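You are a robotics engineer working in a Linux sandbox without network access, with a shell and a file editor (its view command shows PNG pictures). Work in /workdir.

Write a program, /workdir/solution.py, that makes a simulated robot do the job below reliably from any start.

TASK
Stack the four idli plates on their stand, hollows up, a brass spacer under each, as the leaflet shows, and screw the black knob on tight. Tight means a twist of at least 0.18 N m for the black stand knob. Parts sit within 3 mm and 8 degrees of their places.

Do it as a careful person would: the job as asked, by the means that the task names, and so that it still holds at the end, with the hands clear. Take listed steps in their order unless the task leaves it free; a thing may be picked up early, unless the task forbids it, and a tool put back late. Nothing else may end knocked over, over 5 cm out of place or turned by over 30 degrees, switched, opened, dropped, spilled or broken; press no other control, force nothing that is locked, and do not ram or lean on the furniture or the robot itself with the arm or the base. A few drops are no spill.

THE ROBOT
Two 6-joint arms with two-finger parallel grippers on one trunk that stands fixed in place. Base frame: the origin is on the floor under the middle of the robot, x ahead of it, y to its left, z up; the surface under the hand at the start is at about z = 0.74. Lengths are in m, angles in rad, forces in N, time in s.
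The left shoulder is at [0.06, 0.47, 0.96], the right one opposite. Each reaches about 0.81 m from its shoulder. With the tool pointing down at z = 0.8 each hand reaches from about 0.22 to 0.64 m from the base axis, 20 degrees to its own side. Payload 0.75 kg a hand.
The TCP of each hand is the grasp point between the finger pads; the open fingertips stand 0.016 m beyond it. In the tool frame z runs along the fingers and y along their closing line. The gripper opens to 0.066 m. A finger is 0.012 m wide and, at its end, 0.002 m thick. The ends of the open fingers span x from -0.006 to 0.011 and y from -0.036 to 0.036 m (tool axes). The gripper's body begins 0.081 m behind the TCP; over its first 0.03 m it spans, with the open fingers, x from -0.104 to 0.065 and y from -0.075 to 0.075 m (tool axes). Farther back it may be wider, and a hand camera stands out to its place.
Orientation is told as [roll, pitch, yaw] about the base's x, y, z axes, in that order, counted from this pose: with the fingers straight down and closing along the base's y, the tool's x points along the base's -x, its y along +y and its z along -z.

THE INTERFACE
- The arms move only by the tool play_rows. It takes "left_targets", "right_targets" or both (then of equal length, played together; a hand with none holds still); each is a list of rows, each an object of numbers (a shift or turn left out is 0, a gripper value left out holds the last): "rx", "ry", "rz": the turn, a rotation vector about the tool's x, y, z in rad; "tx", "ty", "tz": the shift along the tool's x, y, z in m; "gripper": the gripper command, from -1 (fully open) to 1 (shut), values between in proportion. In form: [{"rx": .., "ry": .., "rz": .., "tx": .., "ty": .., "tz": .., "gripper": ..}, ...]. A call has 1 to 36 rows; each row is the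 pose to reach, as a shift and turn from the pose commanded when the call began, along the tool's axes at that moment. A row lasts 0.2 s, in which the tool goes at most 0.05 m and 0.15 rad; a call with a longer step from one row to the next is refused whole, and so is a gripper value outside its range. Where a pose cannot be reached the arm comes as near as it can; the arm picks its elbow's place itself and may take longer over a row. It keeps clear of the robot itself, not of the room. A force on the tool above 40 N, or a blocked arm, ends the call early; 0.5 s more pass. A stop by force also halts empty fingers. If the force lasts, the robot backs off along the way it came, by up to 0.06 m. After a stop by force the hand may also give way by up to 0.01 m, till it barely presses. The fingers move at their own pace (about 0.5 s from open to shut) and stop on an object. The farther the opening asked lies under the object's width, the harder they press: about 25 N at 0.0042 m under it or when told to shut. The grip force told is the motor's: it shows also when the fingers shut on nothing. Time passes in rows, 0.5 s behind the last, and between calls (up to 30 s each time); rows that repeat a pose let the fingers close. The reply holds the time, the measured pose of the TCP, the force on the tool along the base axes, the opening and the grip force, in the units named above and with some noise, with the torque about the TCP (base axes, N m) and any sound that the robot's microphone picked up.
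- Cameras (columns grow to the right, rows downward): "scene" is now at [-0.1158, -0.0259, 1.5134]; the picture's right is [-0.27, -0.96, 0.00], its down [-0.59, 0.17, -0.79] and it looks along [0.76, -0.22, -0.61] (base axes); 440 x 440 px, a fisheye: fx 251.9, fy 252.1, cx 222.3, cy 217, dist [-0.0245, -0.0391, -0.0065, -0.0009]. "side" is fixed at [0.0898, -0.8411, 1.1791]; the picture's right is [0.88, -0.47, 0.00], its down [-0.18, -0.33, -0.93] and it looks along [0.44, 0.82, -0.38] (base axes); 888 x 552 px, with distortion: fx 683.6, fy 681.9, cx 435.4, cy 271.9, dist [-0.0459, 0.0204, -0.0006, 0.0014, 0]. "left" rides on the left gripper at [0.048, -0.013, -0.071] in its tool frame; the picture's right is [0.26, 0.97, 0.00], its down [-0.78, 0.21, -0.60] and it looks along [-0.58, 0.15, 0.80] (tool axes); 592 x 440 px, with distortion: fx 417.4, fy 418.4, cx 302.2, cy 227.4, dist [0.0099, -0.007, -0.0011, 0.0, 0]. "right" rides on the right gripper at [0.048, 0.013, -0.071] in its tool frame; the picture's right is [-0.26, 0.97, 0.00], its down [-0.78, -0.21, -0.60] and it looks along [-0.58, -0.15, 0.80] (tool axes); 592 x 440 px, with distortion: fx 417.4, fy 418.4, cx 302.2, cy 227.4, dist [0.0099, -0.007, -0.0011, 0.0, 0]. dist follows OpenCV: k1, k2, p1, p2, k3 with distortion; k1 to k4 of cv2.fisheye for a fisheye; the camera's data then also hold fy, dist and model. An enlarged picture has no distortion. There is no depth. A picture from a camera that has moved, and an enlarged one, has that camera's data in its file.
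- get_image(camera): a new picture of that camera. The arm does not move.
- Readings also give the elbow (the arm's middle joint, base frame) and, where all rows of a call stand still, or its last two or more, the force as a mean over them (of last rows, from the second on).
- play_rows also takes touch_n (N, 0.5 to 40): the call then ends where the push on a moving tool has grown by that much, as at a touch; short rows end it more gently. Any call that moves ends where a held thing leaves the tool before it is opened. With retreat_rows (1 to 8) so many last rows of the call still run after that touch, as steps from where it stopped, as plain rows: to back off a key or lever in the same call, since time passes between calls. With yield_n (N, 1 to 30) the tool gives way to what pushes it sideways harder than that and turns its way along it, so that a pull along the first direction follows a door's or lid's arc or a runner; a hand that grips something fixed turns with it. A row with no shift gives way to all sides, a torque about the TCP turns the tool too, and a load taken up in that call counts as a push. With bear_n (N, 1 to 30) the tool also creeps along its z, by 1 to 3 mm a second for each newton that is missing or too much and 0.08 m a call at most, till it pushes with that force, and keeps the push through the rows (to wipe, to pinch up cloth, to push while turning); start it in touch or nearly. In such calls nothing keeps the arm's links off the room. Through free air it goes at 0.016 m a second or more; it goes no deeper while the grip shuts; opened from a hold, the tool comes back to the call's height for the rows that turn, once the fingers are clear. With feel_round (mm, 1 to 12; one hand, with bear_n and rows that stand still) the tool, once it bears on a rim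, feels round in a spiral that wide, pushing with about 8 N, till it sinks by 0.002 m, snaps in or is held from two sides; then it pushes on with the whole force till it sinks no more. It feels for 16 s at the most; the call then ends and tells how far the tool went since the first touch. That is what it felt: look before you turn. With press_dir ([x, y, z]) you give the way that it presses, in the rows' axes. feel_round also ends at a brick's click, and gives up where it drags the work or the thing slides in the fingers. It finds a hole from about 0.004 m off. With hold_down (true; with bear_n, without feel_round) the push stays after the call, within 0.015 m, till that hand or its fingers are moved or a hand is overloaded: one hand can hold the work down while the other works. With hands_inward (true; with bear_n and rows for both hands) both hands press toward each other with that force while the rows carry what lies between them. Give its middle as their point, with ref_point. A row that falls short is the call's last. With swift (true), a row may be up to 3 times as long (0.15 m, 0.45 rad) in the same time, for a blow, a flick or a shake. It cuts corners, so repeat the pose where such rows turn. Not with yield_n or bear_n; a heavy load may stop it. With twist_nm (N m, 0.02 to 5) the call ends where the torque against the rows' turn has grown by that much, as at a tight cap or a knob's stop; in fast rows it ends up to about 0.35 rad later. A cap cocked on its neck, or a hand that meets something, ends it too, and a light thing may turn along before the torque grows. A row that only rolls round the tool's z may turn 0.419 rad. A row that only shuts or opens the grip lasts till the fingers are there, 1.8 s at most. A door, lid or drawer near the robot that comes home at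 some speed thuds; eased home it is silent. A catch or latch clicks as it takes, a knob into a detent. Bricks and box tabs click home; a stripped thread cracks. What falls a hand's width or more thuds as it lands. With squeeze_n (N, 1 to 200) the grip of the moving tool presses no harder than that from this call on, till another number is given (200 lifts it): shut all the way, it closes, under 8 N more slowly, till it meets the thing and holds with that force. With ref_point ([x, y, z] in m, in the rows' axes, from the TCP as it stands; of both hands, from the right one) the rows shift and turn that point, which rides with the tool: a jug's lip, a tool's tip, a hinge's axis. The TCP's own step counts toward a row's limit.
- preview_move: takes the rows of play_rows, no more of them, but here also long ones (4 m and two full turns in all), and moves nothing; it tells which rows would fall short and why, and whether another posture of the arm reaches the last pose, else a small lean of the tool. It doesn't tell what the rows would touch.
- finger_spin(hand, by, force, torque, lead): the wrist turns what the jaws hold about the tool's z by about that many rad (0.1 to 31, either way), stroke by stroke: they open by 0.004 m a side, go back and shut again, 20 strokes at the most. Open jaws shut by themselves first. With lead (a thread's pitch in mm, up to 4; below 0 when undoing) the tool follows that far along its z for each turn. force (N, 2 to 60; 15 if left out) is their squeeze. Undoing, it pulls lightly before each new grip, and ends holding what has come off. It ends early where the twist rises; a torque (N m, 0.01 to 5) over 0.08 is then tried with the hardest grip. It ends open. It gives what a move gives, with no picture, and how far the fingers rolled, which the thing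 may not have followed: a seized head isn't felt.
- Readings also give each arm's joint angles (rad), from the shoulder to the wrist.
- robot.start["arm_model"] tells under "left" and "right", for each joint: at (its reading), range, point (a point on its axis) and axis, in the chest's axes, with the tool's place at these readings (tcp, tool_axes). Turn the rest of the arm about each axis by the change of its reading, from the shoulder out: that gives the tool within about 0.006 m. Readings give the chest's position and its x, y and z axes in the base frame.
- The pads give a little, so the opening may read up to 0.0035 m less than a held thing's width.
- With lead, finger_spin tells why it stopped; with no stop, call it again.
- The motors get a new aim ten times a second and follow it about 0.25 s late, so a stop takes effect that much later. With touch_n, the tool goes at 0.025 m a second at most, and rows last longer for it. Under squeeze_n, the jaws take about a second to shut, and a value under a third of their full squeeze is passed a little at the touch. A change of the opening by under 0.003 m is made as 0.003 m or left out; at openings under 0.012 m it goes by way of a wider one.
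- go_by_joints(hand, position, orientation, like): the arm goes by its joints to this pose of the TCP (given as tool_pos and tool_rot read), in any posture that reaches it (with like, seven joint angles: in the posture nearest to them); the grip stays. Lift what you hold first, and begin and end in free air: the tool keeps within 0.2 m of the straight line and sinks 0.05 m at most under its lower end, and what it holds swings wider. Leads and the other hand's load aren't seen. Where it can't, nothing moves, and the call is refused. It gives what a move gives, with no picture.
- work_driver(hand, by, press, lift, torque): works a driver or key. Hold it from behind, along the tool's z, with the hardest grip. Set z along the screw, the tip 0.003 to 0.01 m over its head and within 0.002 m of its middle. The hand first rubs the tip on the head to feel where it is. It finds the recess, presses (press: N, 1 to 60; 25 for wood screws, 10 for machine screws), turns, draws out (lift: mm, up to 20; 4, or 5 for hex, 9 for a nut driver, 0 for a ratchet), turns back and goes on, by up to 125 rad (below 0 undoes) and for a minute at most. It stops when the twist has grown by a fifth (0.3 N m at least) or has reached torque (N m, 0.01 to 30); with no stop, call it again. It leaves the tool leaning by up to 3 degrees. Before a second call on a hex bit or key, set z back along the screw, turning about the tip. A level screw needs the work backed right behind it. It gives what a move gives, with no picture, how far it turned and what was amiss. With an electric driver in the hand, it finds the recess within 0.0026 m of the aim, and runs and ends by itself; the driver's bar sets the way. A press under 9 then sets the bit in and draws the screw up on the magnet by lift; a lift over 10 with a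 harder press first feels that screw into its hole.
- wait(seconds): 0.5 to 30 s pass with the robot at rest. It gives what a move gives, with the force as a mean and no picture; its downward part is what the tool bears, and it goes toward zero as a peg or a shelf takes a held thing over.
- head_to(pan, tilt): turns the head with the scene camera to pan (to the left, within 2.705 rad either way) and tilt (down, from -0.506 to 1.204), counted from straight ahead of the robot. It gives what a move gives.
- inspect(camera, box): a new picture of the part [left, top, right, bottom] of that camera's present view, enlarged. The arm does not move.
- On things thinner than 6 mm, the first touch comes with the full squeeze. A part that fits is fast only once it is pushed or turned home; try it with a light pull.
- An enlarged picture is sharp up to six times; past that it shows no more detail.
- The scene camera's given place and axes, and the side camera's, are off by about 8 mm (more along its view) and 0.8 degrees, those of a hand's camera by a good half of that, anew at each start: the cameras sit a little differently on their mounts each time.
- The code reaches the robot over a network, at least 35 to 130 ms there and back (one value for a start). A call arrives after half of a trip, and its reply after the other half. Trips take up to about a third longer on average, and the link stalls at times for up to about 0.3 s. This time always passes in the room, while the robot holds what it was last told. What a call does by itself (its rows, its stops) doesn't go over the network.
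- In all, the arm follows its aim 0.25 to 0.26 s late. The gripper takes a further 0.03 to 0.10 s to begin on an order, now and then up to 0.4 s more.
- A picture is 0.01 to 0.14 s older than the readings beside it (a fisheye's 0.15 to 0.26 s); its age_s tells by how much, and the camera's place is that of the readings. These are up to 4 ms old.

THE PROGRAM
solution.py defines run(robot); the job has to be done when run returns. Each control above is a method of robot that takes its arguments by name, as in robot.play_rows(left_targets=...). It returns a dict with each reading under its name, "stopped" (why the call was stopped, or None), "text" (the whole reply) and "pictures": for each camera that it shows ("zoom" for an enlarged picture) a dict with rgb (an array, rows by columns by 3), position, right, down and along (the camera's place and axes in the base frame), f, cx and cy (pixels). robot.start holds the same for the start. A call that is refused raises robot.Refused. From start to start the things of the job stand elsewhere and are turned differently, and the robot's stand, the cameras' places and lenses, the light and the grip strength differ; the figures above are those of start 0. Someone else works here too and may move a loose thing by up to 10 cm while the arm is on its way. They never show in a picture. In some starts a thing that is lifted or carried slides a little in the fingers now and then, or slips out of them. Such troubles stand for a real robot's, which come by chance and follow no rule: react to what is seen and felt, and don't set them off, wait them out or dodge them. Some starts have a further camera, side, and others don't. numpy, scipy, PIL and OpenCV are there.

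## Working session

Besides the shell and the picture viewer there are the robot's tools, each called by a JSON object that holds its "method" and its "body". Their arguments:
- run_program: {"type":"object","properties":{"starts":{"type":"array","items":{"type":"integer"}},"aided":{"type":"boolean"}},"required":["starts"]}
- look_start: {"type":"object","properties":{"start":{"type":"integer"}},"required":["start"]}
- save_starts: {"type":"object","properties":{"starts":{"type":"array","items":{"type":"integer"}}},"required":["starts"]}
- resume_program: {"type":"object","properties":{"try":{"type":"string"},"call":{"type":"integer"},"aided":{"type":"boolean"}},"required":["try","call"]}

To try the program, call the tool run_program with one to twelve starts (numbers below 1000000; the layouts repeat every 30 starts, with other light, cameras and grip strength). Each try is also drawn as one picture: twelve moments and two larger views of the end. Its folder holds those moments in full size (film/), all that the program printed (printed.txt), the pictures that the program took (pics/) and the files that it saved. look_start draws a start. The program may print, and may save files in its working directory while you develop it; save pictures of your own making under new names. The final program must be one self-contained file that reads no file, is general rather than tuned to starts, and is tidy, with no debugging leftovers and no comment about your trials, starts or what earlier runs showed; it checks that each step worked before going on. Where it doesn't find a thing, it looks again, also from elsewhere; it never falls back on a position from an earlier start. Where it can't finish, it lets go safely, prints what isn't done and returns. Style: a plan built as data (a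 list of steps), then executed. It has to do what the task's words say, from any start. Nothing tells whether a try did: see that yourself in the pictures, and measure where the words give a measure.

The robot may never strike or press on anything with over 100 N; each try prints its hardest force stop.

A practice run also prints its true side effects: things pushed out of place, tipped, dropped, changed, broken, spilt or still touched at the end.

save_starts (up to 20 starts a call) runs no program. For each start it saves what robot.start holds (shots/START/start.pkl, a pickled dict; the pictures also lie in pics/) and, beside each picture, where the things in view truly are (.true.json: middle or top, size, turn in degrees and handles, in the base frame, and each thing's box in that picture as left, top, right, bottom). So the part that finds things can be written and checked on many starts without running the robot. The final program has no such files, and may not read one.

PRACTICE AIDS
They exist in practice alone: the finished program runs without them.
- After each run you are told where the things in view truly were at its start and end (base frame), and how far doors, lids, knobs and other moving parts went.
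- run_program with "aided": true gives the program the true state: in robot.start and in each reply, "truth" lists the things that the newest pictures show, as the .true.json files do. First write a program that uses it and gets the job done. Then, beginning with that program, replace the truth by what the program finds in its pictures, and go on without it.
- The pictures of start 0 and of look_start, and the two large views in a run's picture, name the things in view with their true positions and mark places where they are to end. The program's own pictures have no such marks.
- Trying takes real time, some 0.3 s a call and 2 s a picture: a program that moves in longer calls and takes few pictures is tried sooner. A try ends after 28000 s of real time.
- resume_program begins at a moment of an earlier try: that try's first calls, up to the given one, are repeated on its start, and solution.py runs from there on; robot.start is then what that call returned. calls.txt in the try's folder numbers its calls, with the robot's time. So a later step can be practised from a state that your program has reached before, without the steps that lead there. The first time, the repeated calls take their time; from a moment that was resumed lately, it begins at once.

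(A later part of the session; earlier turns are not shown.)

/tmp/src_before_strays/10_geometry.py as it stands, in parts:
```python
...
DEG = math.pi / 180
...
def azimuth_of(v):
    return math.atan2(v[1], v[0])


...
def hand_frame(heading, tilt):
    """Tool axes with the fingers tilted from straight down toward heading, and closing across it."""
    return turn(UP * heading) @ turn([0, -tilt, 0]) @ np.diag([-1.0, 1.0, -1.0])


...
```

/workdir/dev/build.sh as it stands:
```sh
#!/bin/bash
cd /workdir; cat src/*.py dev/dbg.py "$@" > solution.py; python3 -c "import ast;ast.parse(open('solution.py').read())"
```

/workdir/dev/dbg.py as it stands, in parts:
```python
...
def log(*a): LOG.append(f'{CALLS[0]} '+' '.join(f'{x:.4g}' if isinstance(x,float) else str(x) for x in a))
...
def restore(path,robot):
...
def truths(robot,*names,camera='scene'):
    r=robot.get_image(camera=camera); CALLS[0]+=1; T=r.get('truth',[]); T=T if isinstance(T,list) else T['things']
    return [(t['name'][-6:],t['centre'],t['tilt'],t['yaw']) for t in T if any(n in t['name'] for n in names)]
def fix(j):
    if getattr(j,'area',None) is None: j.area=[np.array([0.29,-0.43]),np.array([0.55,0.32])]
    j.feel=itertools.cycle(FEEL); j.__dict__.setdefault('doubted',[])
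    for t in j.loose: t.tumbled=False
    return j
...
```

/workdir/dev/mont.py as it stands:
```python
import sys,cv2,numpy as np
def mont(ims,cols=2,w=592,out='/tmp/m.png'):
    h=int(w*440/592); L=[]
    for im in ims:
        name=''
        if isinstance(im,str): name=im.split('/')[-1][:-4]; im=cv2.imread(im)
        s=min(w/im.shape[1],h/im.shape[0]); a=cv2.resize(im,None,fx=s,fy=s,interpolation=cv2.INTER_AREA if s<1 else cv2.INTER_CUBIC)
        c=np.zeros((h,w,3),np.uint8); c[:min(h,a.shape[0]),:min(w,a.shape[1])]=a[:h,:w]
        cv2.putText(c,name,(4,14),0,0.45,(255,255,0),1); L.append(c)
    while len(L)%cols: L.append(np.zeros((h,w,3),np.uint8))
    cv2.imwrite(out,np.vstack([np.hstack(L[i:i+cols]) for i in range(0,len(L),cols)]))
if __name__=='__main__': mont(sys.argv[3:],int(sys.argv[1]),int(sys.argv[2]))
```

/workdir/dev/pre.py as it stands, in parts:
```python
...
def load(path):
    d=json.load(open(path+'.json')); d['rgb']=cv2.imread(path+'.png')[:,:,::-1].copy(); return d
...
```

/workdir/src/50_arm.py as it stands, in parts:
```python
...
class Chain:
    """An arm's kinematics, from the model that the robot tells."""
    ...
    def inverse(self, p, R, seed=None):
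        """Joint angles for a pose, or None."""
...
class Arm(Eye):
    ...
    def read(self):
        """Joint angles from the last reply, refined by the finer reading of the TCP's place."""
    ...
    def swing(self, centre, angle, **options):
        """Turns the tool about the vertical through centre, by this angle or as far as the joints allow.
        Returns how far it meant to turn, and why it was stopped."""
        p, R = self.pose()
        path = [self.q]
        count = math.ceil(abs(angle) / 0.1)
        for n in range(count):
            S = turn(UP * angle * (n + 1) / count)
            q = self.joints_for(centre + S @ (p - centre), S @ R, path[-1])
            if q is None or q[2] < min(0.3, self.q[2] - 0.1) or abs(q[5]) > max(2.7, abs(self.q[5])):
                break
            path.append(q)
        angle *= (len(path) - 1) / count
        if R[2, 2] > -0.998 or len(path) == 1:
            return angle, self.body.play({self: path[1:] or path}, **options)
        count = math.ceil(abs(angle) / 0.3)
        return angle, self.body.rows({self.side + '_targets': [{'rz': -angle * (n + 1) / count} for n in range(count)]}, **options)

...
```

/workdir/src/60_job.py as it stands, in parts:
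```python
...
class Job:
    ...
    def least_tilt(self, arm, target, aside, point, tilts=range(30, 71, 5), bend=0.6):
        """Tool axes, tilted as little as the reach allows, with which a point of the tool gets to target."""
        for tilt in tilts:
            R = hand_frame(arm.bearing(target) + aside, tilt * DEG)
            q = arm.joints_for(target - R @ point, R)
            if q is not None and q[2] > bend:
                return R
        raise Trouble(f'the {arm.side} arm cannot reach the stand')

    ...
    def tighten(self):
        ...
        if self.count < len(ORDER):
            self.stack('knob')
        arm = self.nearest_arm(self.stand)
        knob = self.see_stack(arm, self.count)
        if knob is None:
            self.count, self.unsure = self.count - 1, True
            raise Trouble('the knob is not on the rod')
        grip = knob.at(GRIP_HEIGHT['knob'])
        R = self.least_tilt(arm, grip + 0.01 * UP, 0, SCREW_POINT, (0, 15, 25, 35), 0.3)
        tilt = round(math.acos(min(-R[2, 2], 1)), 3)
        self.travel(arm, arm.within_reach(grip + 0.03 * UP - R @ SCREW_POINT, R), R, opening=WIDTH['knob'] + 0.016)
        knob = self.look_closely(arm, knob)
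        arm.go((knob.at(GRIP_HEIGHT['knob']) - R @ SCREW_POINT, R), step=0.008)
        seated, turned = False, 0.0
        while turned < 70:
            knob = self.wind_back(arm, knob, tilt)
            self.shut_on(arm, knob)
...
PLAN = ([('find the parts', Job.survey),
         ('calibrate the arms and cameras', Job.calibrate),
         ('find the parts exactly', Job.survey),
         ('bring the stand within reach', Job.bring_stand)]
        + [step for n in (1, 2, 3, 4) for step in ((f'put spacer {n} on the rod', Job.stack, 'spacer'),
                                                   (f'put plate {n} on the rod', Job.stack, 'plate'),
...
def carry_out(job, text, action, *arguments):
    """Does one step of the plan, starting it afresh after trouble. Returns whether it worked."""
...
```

```bash
cd /workdir && cat > dev/s1.py <<'E'
@guarded
def run(robot):
    j=fix(restore('/workdir/runs/038_start11/state_0642_x.pkl',robot))
    j.better_place=lambda: None
    log(truths(robot,'plate','foot','knob'))
    for step in PLAN[-2:]:
        log('=====',step[0]); 
        if not carry_out(j,*step): break
    log(truths(robot,'plate','foot','knob'))
E
dev/build.sh dev/s1.py; grep -n "=====" runs/038_start11/log.txt; ls runs | tail -8
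```

```text
23:498 ===== put spacer 4 on the rod
48:547 ===== put plate 4 on the rod
74:596 ===== stagger plate 4
76:596 ===== set the knob on the rod
97:642 ===== screw the knob tight
168:852 ===== take the hands clear
035_start11
036_start11
037_start11
038_start11
039_start16
039_start17
039_start18
039_start19
```

{"method": "resume_program", "body": {"try": "038_start11", "call": 642, "aided": true}}

```text
start 11: the program ran to its end; ended at 824 s after 130 calls; force stops 0; side effects: none; picture: runs/040_start11/film.png
truly, at the start (base frame, m): idli stand foot middle [0.521, 0.006, 0.83], turned -111.0 degrees; brass spacer middle [0.33, 0.234, 0.751], turned -89.0 degrees; idli plate middle [0.368, 0.372, 0.755], turned -89.0 degrees; brass spacer middle [0.352, -0.184, 0.751], turned -94.0 degrees; idli plate middle [0.381, -0.323, 0.755], turned -69.0 degrees; brass spacer middle [0.39, 0.235, 0.751], turned -89.0 degrees; idli plate middle [0.542, 0.302, 0.755], turned -39.0 degrees; brass spacer middle [0.412, -0.188, 0.751], turned -94.0 degrees; idli plate middle [0.56, -0.265, 0.755], turned -19.0 degrees; black stand knob middle [0.517, -0.39, 0.758], turned -94.0 degrees; orange drying tray middle [0.47, -0.288, 0.746], turned -94.0 degrees; green drying tray middle [0.454, 0.331, 0.746], turned -89.0 degrees
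truly, at the end (base frame, m): idli stand foot middle [0.453, -0.013, 0.83], turned -123.0 degrees; idli plate middle [0.453, -0.013, 0.858], turned 115.0 degrees; idli plate middle [0.453, -0.013, 0.782], turned -4.0 degrees; brass spacer middle [0.453, -0.013, 0.877], turned -154.0 degrees; idli plate middle [0.453, -0.013, 0.896], turned -65.0 degrees; idli plate middle [0.454, -0.012, 0.82], turned 56.0 degrees; black stand knob middle [0.453, -0.013, 0.927], turned -145.0 degrees; orange drying tray middle [0.47, -0.288, 0.746], turned -94.0 degrees; idli stand leaflet middle [0.78, 0.03, 0.873], turned -90.0 degrees; green drying tray middle [0.454, 0.331, 0.746], turned -89.0 degrees
Trouble in the step "screw the knob tight": the right arm cannot reach [ 0.463 -0.008  0.956]
Trouble in the step "screw the knob tight": the right arm cannot reach [ 0.461 -0.006  0.961]
Trouble in the step "screw the knob tight": the right arm cannot reach [ 0.458 -0.006  0.958]
Trouble in the step "screw the knob tight": the right arm cannot reach [ 0.457 -0.006  0.961]
Trouble in the step "screw the knob tight": the right arm cannot reach [ 0.453 -0.011  0.95 ]
```

```bash
cd /workdir && python3 - <<'E'
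p='src/50_arm.py'; s=open(p).read()
s=s.replace('''        path = [self.q]
        count = math.ceil(abs(angle) / 0.1)''','''        path, tilted = [self.q], R[2, 2] > -0.998
        count = math.ceil(abs(angle) / 0.1)''')
s=s.replace("if q is None or q[2] < min(0.3, self.q[2] - 0.1) or abs(q[5]) > max(2.7, abs(self.q[5])):","if q is None or abs(q[5]) > max(2.7, abs(self.q[5])) or tilted and q[2] < min(0.45, path[-1][2]):")
s=s.replace("if R[2, 2] > -0.998 or len(path) == 1:","if tilted or len(path) == 1:")
open(p,'w').write(s)
E
dev/build.sh dev/s1.py
```

```text
(no output)
```

{"method": "resume_program", "body": {"try": "038_start11", "call": 642, "aided": true}}

```text
start 11: the program ran to its end; ended at 870 s after 155 calls; force stops 0; side effects: none; picture: runs/041_start11/film.png
truly, at the start (base frame, m): idli stand foot middle [0.521, 0.006, 0.83], turned -111.0 degrees; brass spacer middle [0.33, 0.234, 0.751], turned -89.0 degrees; idli plate middle [0.368, 0.372, 0.755], turned -89.0 degrees; brass spacer middle [0.352, -0.184, 0.751], turned -94.0 degrees; idli plate middle [0.381, -0.323, 0.755], turned -69.0 degrees; brass spacer middle [0.39, 0.235, 0.751], turned -89.0 degrees; idli plate middle [0.542, 0.302, 0.755], turned -39.0 degrees; brass spacer middle [0.412, -0.188, 0.751], turned -94.0 degrees; idli plate middle [0.56, -0.265, 0.755], turned -19.0 degrees; black stand knob middle [0.517, -0.39, 0.758], turned -94.0 degrees; orange drying tray middle [0.47, -0.288, 0.746], turned -94.0 degrees; green drying tray middle [0.454, 0.331, 0.746], turned -89.0 degrees
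truly, at the end (base frame, m): idli stand foot middle [0.446, -0.023, 0.83], turned -127.0 degrees; idli plate middle [0.445, -0.023, 0.858], turned 111.0 degrees; idli plate middle [0.445, -0.022, 0.782], turned -8.0 degrees; brass spacer middle [0.445, -0.022, 0.877], turned -158.0 degrees; idli plate middle [0.445, -0.023, 0.896], turned -69.0 degrees; idli plate middle [0.446, -0.022, 0.82], turned 52.0 degrees; black stand knob middle [0.446, -0.023, 0.926], turned -123.0 degrees; orange drying tray middle [0.47, -0.288, 0.746], turned -94.0 degrees; green drying tray middle [0.454, 0.331, 0.746], turned -89.0 degrees; idli stand leaflet middle [0.78, 0.03, 0.873], turned -90.0 degrees
Trouble in the step "screw the knob tight": the right arm cannot reach [ 0.463 -0.008  0.957]
Trouble in the step "screw the knob tight": the right arm cannot reach [ 0.458 -0.011  0.954]
Trouble in the step "screw the knob tight": the right arm cannot reach [ 0.456 -0.016  0.953]
Trouble in the step "screw the knob tight": the right arm cannot reach [ 0.45  -0.02   0.951]
Trouble in the step "screw the knob tight": the right arm cannot reach [ 0.448 -0.019  0.962]
```

```bash
cd /workdir && cut -c1-200 runs/041_start11/log.txt | head -70; python3 - <<'E'
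exec(open('/workdir/dev/pre.py').read())
import pickle
st=pickle.load(open('/workdir/shots/11/start.pkl','rb')) if os.path.exists('/workdir/shots/11/start.pkl') else None
c=Chain(st,'right'); print(c.reach,c.shoulder)
for z in (0.94,0.955):
  for tilt in (0,15,25,35):
    P=np.array([0.463,-0.008,z]); b=azimuth_of(P-c.shoulder)
    out=[]
    for a in np.arange(-1.6,1.7,0.4):
        q=c.inverse(P,hand_frame(b+a,tilt*DEG)); out.append(None if q is None else (round(q[2],2),round(q[4],2)))
    print(z,tilt,out)
print(c.range)
E
```

```text
643 [('d foot', [0.464, -0.009, 0.83], 0, -113.0), (' plate', [0.464, -0.01, 0.858], 0, 125.0), (' plate', [0.464, -0.009, 0.782], 0, 6.0), (' plate', [0.464, -0.01, 0.896], 0, -55.0), (' plate', [0.4
643 ===== screw the knob tight
645 top plate [ 0.3 -0.6 -1.2] [0.09 0.13] -0.35 12
646 top knob [-0.8  0.1  6.5] 0.8125
648 close [-0.3  0.9 -0.8] 0.9219 0.21
652 close [ 0.1 -0.3 -0.1] 0.875 0.04
658 stroke [-1.   0.8 -6.1] [ 0.2 -0.6  0.3]
659 width 0.0301
661 TROUBLE screw the knob tight the right arm cannot reach [ 0.463 -0.008  0.957] 14
671 survey [461.4 -10.2 740. ] []
673 top plate [ 0.5  1.2 -1.5] [0.02 0.16] -6.39 12
674 top knob [-1.  -0.2  6.7] 0.7812
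676 close [ 0.5  1.3 -0.9] 0.9375 0.16
680 close [-0.3  0.  -0. ] 0.8438 0.07
684 stroke [-0.7  1.1 -6.3] [0.6 0.3 0.5]
685 width 0.0301
690 close [-1.2 -0.9 -0.1] 0.9375 0.05
692 stroke [-2.   0.2 -6.4] [ 0.  -0.2 -0.2]
693 width 0.0301
695 TROUBLE screw the knob tight the right arm cannot reach [ 0.458 -0.011  0.954] 14
705 survey [457.4 -14.6 740. ] []
707 top plate [ 0.2  1.2 -1.5] [0.1  0.13] -1.78 12
708 top knob [-0.9 -0.3  6. ] 0.7969
710 close [ 0.5  1.3 -0.7] 0.8906 0.17
714 close [-0.2 -0.2  0.1] 0.875 0.04
717 stroke [-0.6  0.8 -6.6] [ 0.1 -0.4  0.2]
718 width 0.0301
723 close [-1.5 -2.  -0.4] 0.8594 0.11
729 stroke [-2.1 -1.2 -7. ] [ 0.5 -0.4 -0.8]
730 width 0.0301
732 TROUBLE screw the knob tight the right arm cannot reach [ 0.456 -0.016  0.953] 14
742 survey [453.7 -19.1 740. ] []
744 top plate [ 0.3  1.2 -1.8] [0.12 0.16] -1.35 12
745 top knob [-0.8 -0.4  5.4] 0.7969
747 close [ 0.4  1.5 -0.4] 0.9219 0.16
751 close [ 0.3 -0.4  0.2] 0.8438 0.07
754 stroke [-0.1  0.7 -7.2] [ 0.   0.7 -1.8]
755 width 0.0301
760 close [-0.4 -0.1 -0.3] 0.9219 0.05
767 stroke [-0.5  0.6 -7.4] [ 0.9  0.1 -0.7]
768 width 0.0301
770 TROUBLE screw the knob tight the right arm cannot reach [ 0.45  -0.02   0.951] 14
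780 survey [449.3 -22.7 740. ] []
782 top plate [ 0.3  1.3 -1.5] [0.06 0.15] 0.42 12
783 top knob [-0.7 -0.4  4.7] 0.8281
785 close [ 0.6  1.7 -0.1] 0.9032 0.19
789 close [ 0.3 -0.9 -0.5] 0.9375 0.07
793 stroke [ 0.2  0.5 -8. ] [-0.   0.5 -1.3]
794 width 0.0301
796 TROUBLE screw the knob tight the right arm cannot reach [ 0.448 -0.019  0.962] 14
797 [('d foot', [0.446, -0.023, 0.83], 0, -127.0), (' plate', [0.445, -0.023, 0.858], 0, 111.0), (' plate', [0.445, -0.022, 0.782], 0, -8.0), (' plate', [0.445, -0.023, 0.896], 0, -69.0), (' plate', [
0.6059012497527836 [ 0.0598 -0.47    0.96  ]
0.94 0 [None, None, None, None, None, None, None, None, None]
0.94 15 [None, None, None, (0.63, 1.41), (0.69, 1.36), (0.63, 1.41), None, None, None]
0.94 25 [None, None, (0.78, 1.3), (0.98, 1.08), (1.04, 1.01), (0.98, 1.08), (0.78, 1.3), None, None]
0.94 35 [None, (0.5, 1.54), (0.99, 1.11), (1.21, 0.82), (1.28, 0.69), (1.21, 0.82), (0.99, 1.11), (0.49, 1.54), None]
0.955 0 [None, None, None, None, None, None, None, None, None]
0.955 15 [None, None, None, (0.55, 1.48), (0.62, 1.42), (0.55, 1.48), None, None, None]
0.955 25 [None, None, (0.72, 1.35), (0.94, 1.13), (1.0, 1.05), (0.94, 1.13), (0.72, 1.35), None, None]
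0.955 35 [None, (0.39, 1.6), (0.96, 1.15), (1.18, 0.86), (1.25, 0.74), (1.18, 0.86), (0.96, 1.15), (0.39, 1.6), None]
[[-3.0543  3.0543]
 [-1.8151  1.2217]
 [ 0.0349  3.1067]
 [-3.0543  3.0543]
 [-1.8326  2.1991]
 [-3.0543  3.0543]]
```

```bash
cd /workdir && python3 - <<'E'
p='src/50_arm.py'; s=open(p).read()
s=s.replace("tilted and q[2] < min(0.45, path[-1][2])","tilted and q[2] < min(0.6, path[-1][2])")
open(p,'w').write(s)
p='src/60_job.py'; s=open(p).read()
s=s.replace("            if q is not None and q[2] > bend:\n","            if q is not None and q[2] > (bend if tilt else 0.3):\n")
s=s.replace("SCREW_POINT, (0, 15, 25, 35), 0.3)","SCREW_POINT, (0, 15, 20, 25, 30, 35, 40), 0.95)")
open(p,'w').write(s)
E
dev/build.sh dev/s1.py; sed -n 1,40p src/30_things.py
```

```text
# ---------------------------------------------------------------- the things and how to find them

TABLE, TRAY = 0.740, 0.744
FOOT_RADIUS, FOOT_RIM, BOSS_TOP = 0.068, 0.0035, 0.016
ROD_RADIUS, ROD_TOP = 0.003, 0.180
TIP_RADIUS, CHAMFER, THREAD, PITCH = 0.002, 0.002, 0.0121, 0.001
BORE_RADIUS, MOUTH_RADIUS = 0.0036, 0.0048       # a bore widens at its lower end
SPACER_RADIUS, SPACER_HEIGHT = 0.009, 0.015
PLATE_RADIUS, HUB_RADIUS, HUB_HEIGHT = 0.080, 0.010, 0.023
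PLATE_FACE = 0.0123                     # the face with the vents, above the hub's lower end
VENT_GROUP = np.array([[0.054, 0, 0], [0.062, 0, 0], [0.069, 0.005, 0], [0.069, -0.005, 0]])
VENTS = np.vstack([VENT_GROUP @ turn(UP * k * THIRD).T for k in range(3)])
KNOB_RADIUS, KNOB_HEIGHT, STEM_RADIUS, STEM_HEIGHT = 0.0159, 0.029, 0.009, 0.0157
KNOB_CROWN = (0.0155, 0.0272)            # radius and height of the rounded edge as it shows from above
KNOB_HEAD = [(KNOB_RADIUS, STEM_HEIGHT), (KNOB_RADIUS, 0.026), (0.015, 0.0281), (0.0129, KNOB_HEIGHT)]
KNOB_STEM = [(STEM_RADIUS, 0), (STEM_RADIUS, STEM_HEIGHT)]
RADIUS = {'spacer': SPACER_RADIUS, 'plate': PLATE_RADIUS, 'knob': KNOB_RADIUS, 'foot': FOOT_RADIUS}
HEIGHT = {'spacer': SPACER_HEIGHT, 'plate': HUB_HEIGHT, 'knob': KNOB_HEIGHT}
MIDDLE = {'plate': PLATE_FACE, 'spacer': SPACER_HEIGHT, 'knob': 0.022, 'foot': 0.002}     # the height of what is seen
FINGER_END = 0.016


class Thing:
    """A round thing: the middle of its underside, its axes, and how well the picture bore it out."""

    def __init__(self, kind, base, axes=LEVEL, quality=1.0, tumbled=False):
        self.kind, self.base, self.axes = kind, np.array(base, float), axes
        self.quality, self.tumbled = quality, tumbled

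    @property
    def axis(self):
        return self.axes[:, 2]

    @property
    def yaw(self):
        return azimuth_of(self.axes[:, 0])

    def at(self, height):
        return self.base + height * self.axis
```

{"method": "resume_program", "body": {"try": "038_start11", "call": 642, "aided": true}}

```text
start 11: the program ran to its end; ended at 1047 s after 205 calls; force stops 0; side effects: none; picture: runs/042_start11/film.png
truly, at the start (base frame, m): idli stand foot middle [0.521, 0.006, 0.83], turned -111.0 degrees; brass spacer middle [0.33, 0.234, 0.751], turned -89.0 degrees; idli plate middle [0.368, 0.372, 0.755], turned -89.0 degrees; brass spacer middle [0.352, -0.184, 0.751], turned -94.0 degrees; idli plate middle [0.381, -0.323, 0.755], turned -69.0 degrees; brass spacer middle [0.39, 0.235, 0.751], turned -89.0 degrees; idli plate middle [0.542, 0.302, 0.755], turned -39.0 degrees; brass spacer middle [0.412, -0.188, 0.751], turned -94.0 degrees; idli plate middle [0.56, -0.265, 0.755], turned -19.0 degrees; black stand knob middle [0.517, -0.39, 0.758], turned -94.0 degrees; orange drying tray middle [0.47, -0.288, 0.746], turned -94.0 degrees; green drying tray middle [0.454, 0.331, 0.746], turned -89.0 degrees
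truly, at the end (base frame, m): idli stand foot middle [0.43, -0.04, 0.83], turned -154.0 degrees; idli plate middle [0.43, -0.04, 0.858], turned 81.0 degrees; idli plate middle [0.43, -0.04, 0.782], turned -37.0 degrees; brass spacer middle [0.43, -0.04, 0.877], turned 171.0 degrees; idli plate middle [0.431, -0.04, 0.896], turned -100.0 degrees; idli plate middle [0.431, -0.04, 0.82], turned 22.0 degrees; black stand knob middle [0.43, -0.04, 0.922], turned -18.0 degrees; green drying tray middle [0.454, 0.331, 0.746], turned -89.0 degrees; orange drying tray middle [0.47, -0.288, 0.746], turned -94.0 degrees
The knob is tight: the wrist read 0.35 N m.
```

```bash
cd /workdir && cat src/10_geometry.py src/20_camera.py
```

```text
import itertools
import math

import cv2
import numpy as np
from scipy.ndimage import gaussian_filter1d
from scipy.spatial.transform import Rotation

# ---------------------------------------------------------------- geometry

UP = np.array([0.0, 0.0, 1.0])
LEVEL = np.eye(3)
THIRD = 2 * math.pi / 3
DEG = math.pi / 180


class Trouble(Exception):
    """A step did not work out."""


def unit(v):
    return np.asarray(v, float) / np.linalg.norm(v)


def wrap(angle, period=2 * math.pi):
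    return (angle + period / 2) % period - period / 2


def flat(v):
    return np.array([v[0], v[1], 0.0])


def toward(azimuth):
    return np.array([math.cos(azimuth), math.sin(azimuth), 0.0])


def azimuth_of(v):
    return math.atan2(v[1], v[0])


def lean_of(v):
    return math.atan2(math.hypot(v[0], v[1]), v[2])


def turn(vector):
    """Rotation matrix of a rotation vector."""
    return cv2.Rodrigues(np.asarray(vector, float))[0]


def turn_of(R):
    return Rotation.from_matrix(R).as_rotvec()


def leaning(x, y):
    return turn([x, y, 0.0])


def frame_of(axis):
    """The smallest rotation that takes the vertical to this axis."""
    return turn(toward(azimuth_of(axis) + math.pi / 2) * lean_of(axis))


def hand_frame(heading, tilt):
    """Tool axes with the fingers tilted from straight down toward heading, and closing across it."""
    return turn(UP * heading) @ turn([0, -tilt, 0]) @ np.diag([-1.0, 1.0, -1.0])


def heading_of(R):
    return math.atan2(-R[0, 1], R[1, 1])


def robust_fit(residual, start, prior, spread, rounds=6):
    """Gauss-Newton with Cauchy weights. Residuals are in units of their own scatter; the unknowns
    have the given prior values and spreads. Returns the unknowns, their covariance and the residuals."""
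    x, spread = np.array(start, float), np.asarray(spread, float)
    for _ in range(rounds):
        r = residual(x)
        J = np.array([(residual(x + step) - r) * 1e3 for step in np.diag(spread * 1e-3)]).T
        scale = max(2.0, 1.5 * np.median(np.abs(r))) if len(r) else 1.0
        w = 1 / (1 + (r / scale) ** 2)
        cov = np.linalg.inv(J.T @ (w[:, None] * J) + np.eye(len(x)))
        x = x - spread * (cov @ (J.T @ (w * r) + (x - prior) / spread))
    return x, cov * np.outer(spread, spread), residual(x)


# ---------------------------------------------------------------- pictures

class View:
    """One picture with its camera's model."""

    def __init__(self, picture):
        self.rgb = np.asarray(picture['rgb'], np.float32)
        self.h, self.w = self.rgb.shape[:2]
        self.pos = np.array(picture['position'], float)
        axes = np.array([picture['right'], picture['down'], picture['along']], float).T
        self.R = Rotation.from_matrix(axes).as_matrix()
        self.f = np.array([picture['f'], picture.get('fy', picture['f'])], float)
        self.c = np.array([picture['cx'], picture['cy']], float)
        self.dist = np.array(picture['dist'], float) if picture.get('dist') is not None else None
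        self.fisheye = picture.get('model') == 'fisheye'
        self.tones = np.log(self.rgb + 40)
        self.grey = np.log(self.rgb.mean(2) + 40)
        self.hands = []

    def project(self, points):
        Q = (np.asarray(points, float) - self.pos) @ self.R
        xy = Q[..., :2] / np.maximum(Q[..., 2:], 1e-3)
        if self.dist is not None:
            k = self.dist
            r2 = (xy ** 2).sum(-1, keepdims=True)
            if self.fisheye:
                r = np.sqrt(r2) + 1e-12
                t = np.arctan(r)
                xy = xy * t * (1 + k[0] * t ** 2 + k[1] * t ** 4 + k[2] * t ** 6 + k[3] * t ** 8) / r
            else:
                r2 = np.minimum(r2, 2.0)
                x, y = xy[..., :1], xy[..., 1:]
                skew = [2 * k[2] * x * y + k[3] * (r2 + 2 * x * x), k[2] * (r2 + 2 * y * y) + 2 * k[3] * x * y]
                xy = xy * (1 + k[0] * r2 + k[1] * r2 ** 2) + np.concatenate(skew, -1)
        return xy * self.f + self.c

    def pixels_per_metre(self, point):
        return self.f[0] / np.linalg.norm(point - self.pos)

    def inside(self, uv, margin=2):
        u, v = uv[..., 0], uv[..., 1]
        return (u > margin) & (u < self.w - 1 - margin) & (v > margin) & (v < self.h - 1 - margin)

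    def shows(self, points):
        """Which points lie in the picture with no known finger in front of them."""
        seen = self.inside(self.project(points), 4)
        back = self.pos - points
        back = back / np.linalg.norm(back, axis=1, keepdims=True)
        rays = points[:, None] + back[:, None] * (0.001 * 1.09 ** np.arange(8, 70) - 0.001)[:, None]
        ahead = (rays - self.pos) @ self.R[:, 2] > 0
        for p, R, opening in self.hands:
            seen &= ~(in_fingers((rays - p) @ R, opening) & ahead).any(1)
        return seen

    def flattened(self, centre, half, res, axes=LEVEL):
        """The picture resampled on a square of a plane, and which of it was seen."""
        g = np.arange(-half, half + res / 2, res)
        uv = self.project(centre + g[None, :, None] * axes[:, 0] + g[:, None, None] * axes[:, 1])
        shrink = res * self.pixels_per_metre(centre)
        source = cv2.GaussianBlur(self.rgb, (0, 0), 0.4 * shrink) if shrink > 1.3 else self.rgb
        return sample(source, uv), self.inside(uv)

    def box_round(self, points):
        """A box for inspect, shaped like the picture, that holds these points."""
        uv = self.project(points)
        size = np.array([self.w, self.h])
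        half = size / 2 * np.clip(((uv.max(0) - uv.min(0)) / size).max(), 1 / 6, 1)
        middle = np.clip((uv.max(0) + uv.min(0)) / 2, half, size - half)
        return [int(round(v)) for v in (*(middle - half), *(middle + half))]


def sample(image, uv):
    points = np.asarray(uv, np.float32).reshape(-1, 2)
    padded = np.vstack([points, np.zeros((-len(points) % 1024, 2), np.float32)]).reshape(-1, 1024, 2)
    values = cv2.remap(image, padded, None, cv2.INTER_LINEAR, borderMode=cv2.BORDER_REPLICATE)
    return values.reshape(-1, *image.shape[2:])[:len(points)].reshape(uv.shape[:-1] + image.shape[2:])


def ball(centre, radius):
    """Points on a sphere, to say what an enlarged picture has to hold."""
    d = np.array([[x, y, z] for x in (-1, 0, 1) for y in (-1, 0, 1) for z in (-1, 0, 1) if x or y or z], float)
    return centre + radius * d / np.linalg.norm(d, axis=1, keepdims=True)


# An outline model is an array of rows: a point, the edge's tangent there, and the outward direction.

def line_edges(a, b, outward, n):
    a, b = np.array(a, float), np.array(b, float)
    s = (np.arange(n)[:, None] + 0.5) / n
    return np.hstack([a + s * (b - a), np.tile(unit(b - a), (n, 1)), np.tile(outward, (n, 1))])


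def arc_edges(centre, axes, r, z, n, first=0.0, last=2 * math.pi):
    a = first + (last - first) * (np.arange(n) + 0.5) / n
    outward = np.c_[np.cos(a), np.sin(a)] @ axes[:, :2].T
    tangent = np.c_[-np.sin(a), np.cos(a)] @ axes[:, :2].T
    return np.hstack([centre + r * outward + z * axes[:, 2], tangent, outward])


def facing(view, centre, axes, r):
    """The angles round a cylinder between which its wall faces the camera."""
    v = axes.T @ (view.pos - centre)
    half = math.acos(min(0.95, r / max(math.hypot(v[0], v[1]), 1e-6)))
    return azimuth_of(v) - half, azimuth_of(v) + half


def near_edges(view, centre, axes, r, z, n):
    return arc_edges(centre, axes, r, z, n, *facing(view, centre, axes, r))


def far_edges(view, centre, axes, r, z, n):
    first, last = facing(view, centre, axes, r)
    return arc_edges(centre, axes, r, z, n, last, first + 2 * math.pi)


def wall_edges(view, centre, axes, r, low, high, n):
    sides = [axes @ toward(a) for a in facing(view, centre, axes, r)]
    return np.vstack([line_edges(centre + r * d + low * axes[:, 2], centre + r * d + high * axes[:, 2], d, n)
                      for d in sides])


def hull_edges(view, corners, n):
    """The outline of the convex body with these corners."""
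    ring = corners[cv2.convexHull(np.float32(view.project(corners)), returnPoints=False)[:, 0]]
    ring = np.vstack([ring, ring[0]])
    length = np.r_[0, np.cumsum(np.linalg.norm(np.diff(view.project(ring), axis=0), axis=1))]
    points = np.array([np.interp(np.linspace(0, length[-1], 3 * n + 1), length, c) for c in ring.T]).T
    return np.hstack([points[1::3], points[2::3] - points[:-1:3], points[1::3] - corners.mean(0)])


def outline(view, edges):
    """Picture points and outward normals of an outline model."""
    uv = view.project(edges[:, :3])
    t = view.project(edges[:, :3] + 1e-5 * edges[:, 3:6]) - uv
    normal = t[:, ::-1] * [1, -1] / (np.linalg.norm(t, axis=1, keepdims=True) + 1e-12)
    outward = view.project(edges[:, :3] + 1e-5 * edges[:, 6:9]) - uv
    return uv, normal * np.where((normal * outward).sum(1) < 0, -1, 1)[:, None]


def edge_steps(image, uv, normal, reach, smooth):
    """The offset along each normal to the best step within reach, and that step's height.
    In a grey image only steps from dark inside to light outside count."""
    s = np.arange(-reach - 3 * smooth, reach + 3 * smooth + 0.01, 0.5)
    line = uv[:, None] + s[:, None] * normal[:, None]
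    aside = smooth * (normal[:, ::-1] * [1, -1])[:, None]
    profile = sum(sample(image, line + k * aside) for k in (-1, 0, 1)) / 3
    d = gaussian_filter1d(profile, 2 * smooth, axis=1, order=1, mode='nearest') * 5 * smooth
    d = np.maximum(d, 0) if image.ndim == 2 else np.sqrt((d ** 2).mean(2))
    peak = np.zeros(d.shape, bool)
    peak[:, 1:-1] = (d[:, 1:-1] >= d[:, :-2]) & (d[:, 1:-1] > d[:, 2:])
    score = np.where(peak & (np.abs(s) <= reach), np.sqrt(d) * np.exp(-0.5 * (s / reach) ** 2), 0)
    k = np.clip(score.argmax(1), 1, len(s) - 2)
    a, b, c = (d[np.arange(len(uv)), k + i] for i in (-1, 0, 1))
    return s[k] + 0.5 * np.clip((c - a) / 2 / np.maximum(2 * b - a - c, 1e-9), -1, 1), b * (score.max(1) > 0)


def shift_scores(view, image, edges, shifts, blur, enough):
    """How well the outline lies on the picture's edges after each shift, from 0 to 1."""
    smooth = cv2.GaussianBlur(image, (0, 0), blur)
    gu, gv = (cv2.Sobel(smooth, -1, *order, ksize=1) * 1.25 * blur for order in ((1, 0), (0, 1)))
    normal = outline(view, edges)[1].astype(np.float32)
    nu, nv = (normal[:, i] if image.ndim == 2 else normal[:, i, None] for i in (0, 1))
    scores = []
    for batch in np.array_split(shifts, 1 + len(shifts) // 2000):
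        uv = view.project(edges[:, :3] + batch[:, None])
        u, v = sample(gu, uv), sample(gv, uv)
        across, along = u * nu + v * nv, u * nv - v * nu
        if image.ndim == 3:
            across, along = np.sqrt((across ** 2).mean(2)), np.sqrt((along ** 2).mean(2))
        step = np.maximum(across - np.abs(along), 0)
        scores.append((step / (step + enough) * view.inside(uv)).mean(1))
    return np.concatenate(scores)


def grid(reach, step):
    axes = [np.arange(-round(r / step), round(r / step) + 1) * step for r in reach]
    return np.stack(np.meshgrid(*axes, indexing='ij'), -1).reshape(-1, 3)


def fit_outline(view, image, model, start, prior, spread, reaches, least, smooth=1.0):
    """Draws model(x) onto the picture's edges. Returns x, its covariance, and for each visible
    point of the outline whether an edge lies on it (nan for the hidden ones)."""
    x = np.array(start, float)
    for reach in reaches:
        edges = model(x)
        uv, normal = outline(view, edges)
        offset, height = edge_steps(image, uv, normal, reach, smooth)
        seen = view.shows(edges[:, :3])
        use = seen & (height > least)
        target = uv + offset[:, None] * normal
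        scatter = max(0.3 * smooth, reach / 8)
        x, cov, r = robust_fit(lambda x: ((view.project(model(x)[:, :3]) - target) * normal).sum(1)[use] / scatter,
                               x, prior, np.array(spread) / 3, 3)
    hits = np.where(seen, 0.0, np.nan)
    hits[use] = np.abs(r) * scatter < smooth
    return x, cov, hits


def share(hits):
    seen = ~np.isnan(hits)
    return hits[seen].mean() if seen.sum() >= 0.25 * len(hits) else 0.0


def dark_spots(image, seen, sigma, least):
    """Centres and strengths of small round dark spots, strongest first."""
    G = cv2.GaussianBlur(np.log(image.mean(2) + 40), (0, 0), sigma)
    xx, yy = cv2.Sobel(G, -1, 2, 0, ksize=1) * sigma ** 2, cv2.Sobel(G, -1, 0, 2, ksize=1) * sigma ** 2
    xy = cv2.Sobel(G, -1, 1, 1, ksize=3) * sigma ** 2 / 4
    weak = (xx + yy) / 2 - np.hypot((xx - yy) / 2, xy)
    S = np.sqrt(np.maximum(xx * yy - xy ** 2, 0)) * (weak > 0)
    peak = (S == cv2.dilate(S, np.ones((5, 5)))) & (weak > least) & (weak > 0.4 * S) & seen
    peak[[0, -1]] = peak[:, [0, -1]] = False
    y, x = np.nonzero(peak)
    order = np.argsort(-weak[y, x])[:300]
    y, x = y[order], x[order]

    def between(a, b):
        return np.clip((b - a) / 2 / np.maximum(2 * S[y, x] - a - b, 1e-9), -1, 1)

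    return np.c_[x + between(S[y, x - 1], S[y, x + 1]), y + between(S[y - 1, x], S[y + 1, x])], weak[y, x]
```

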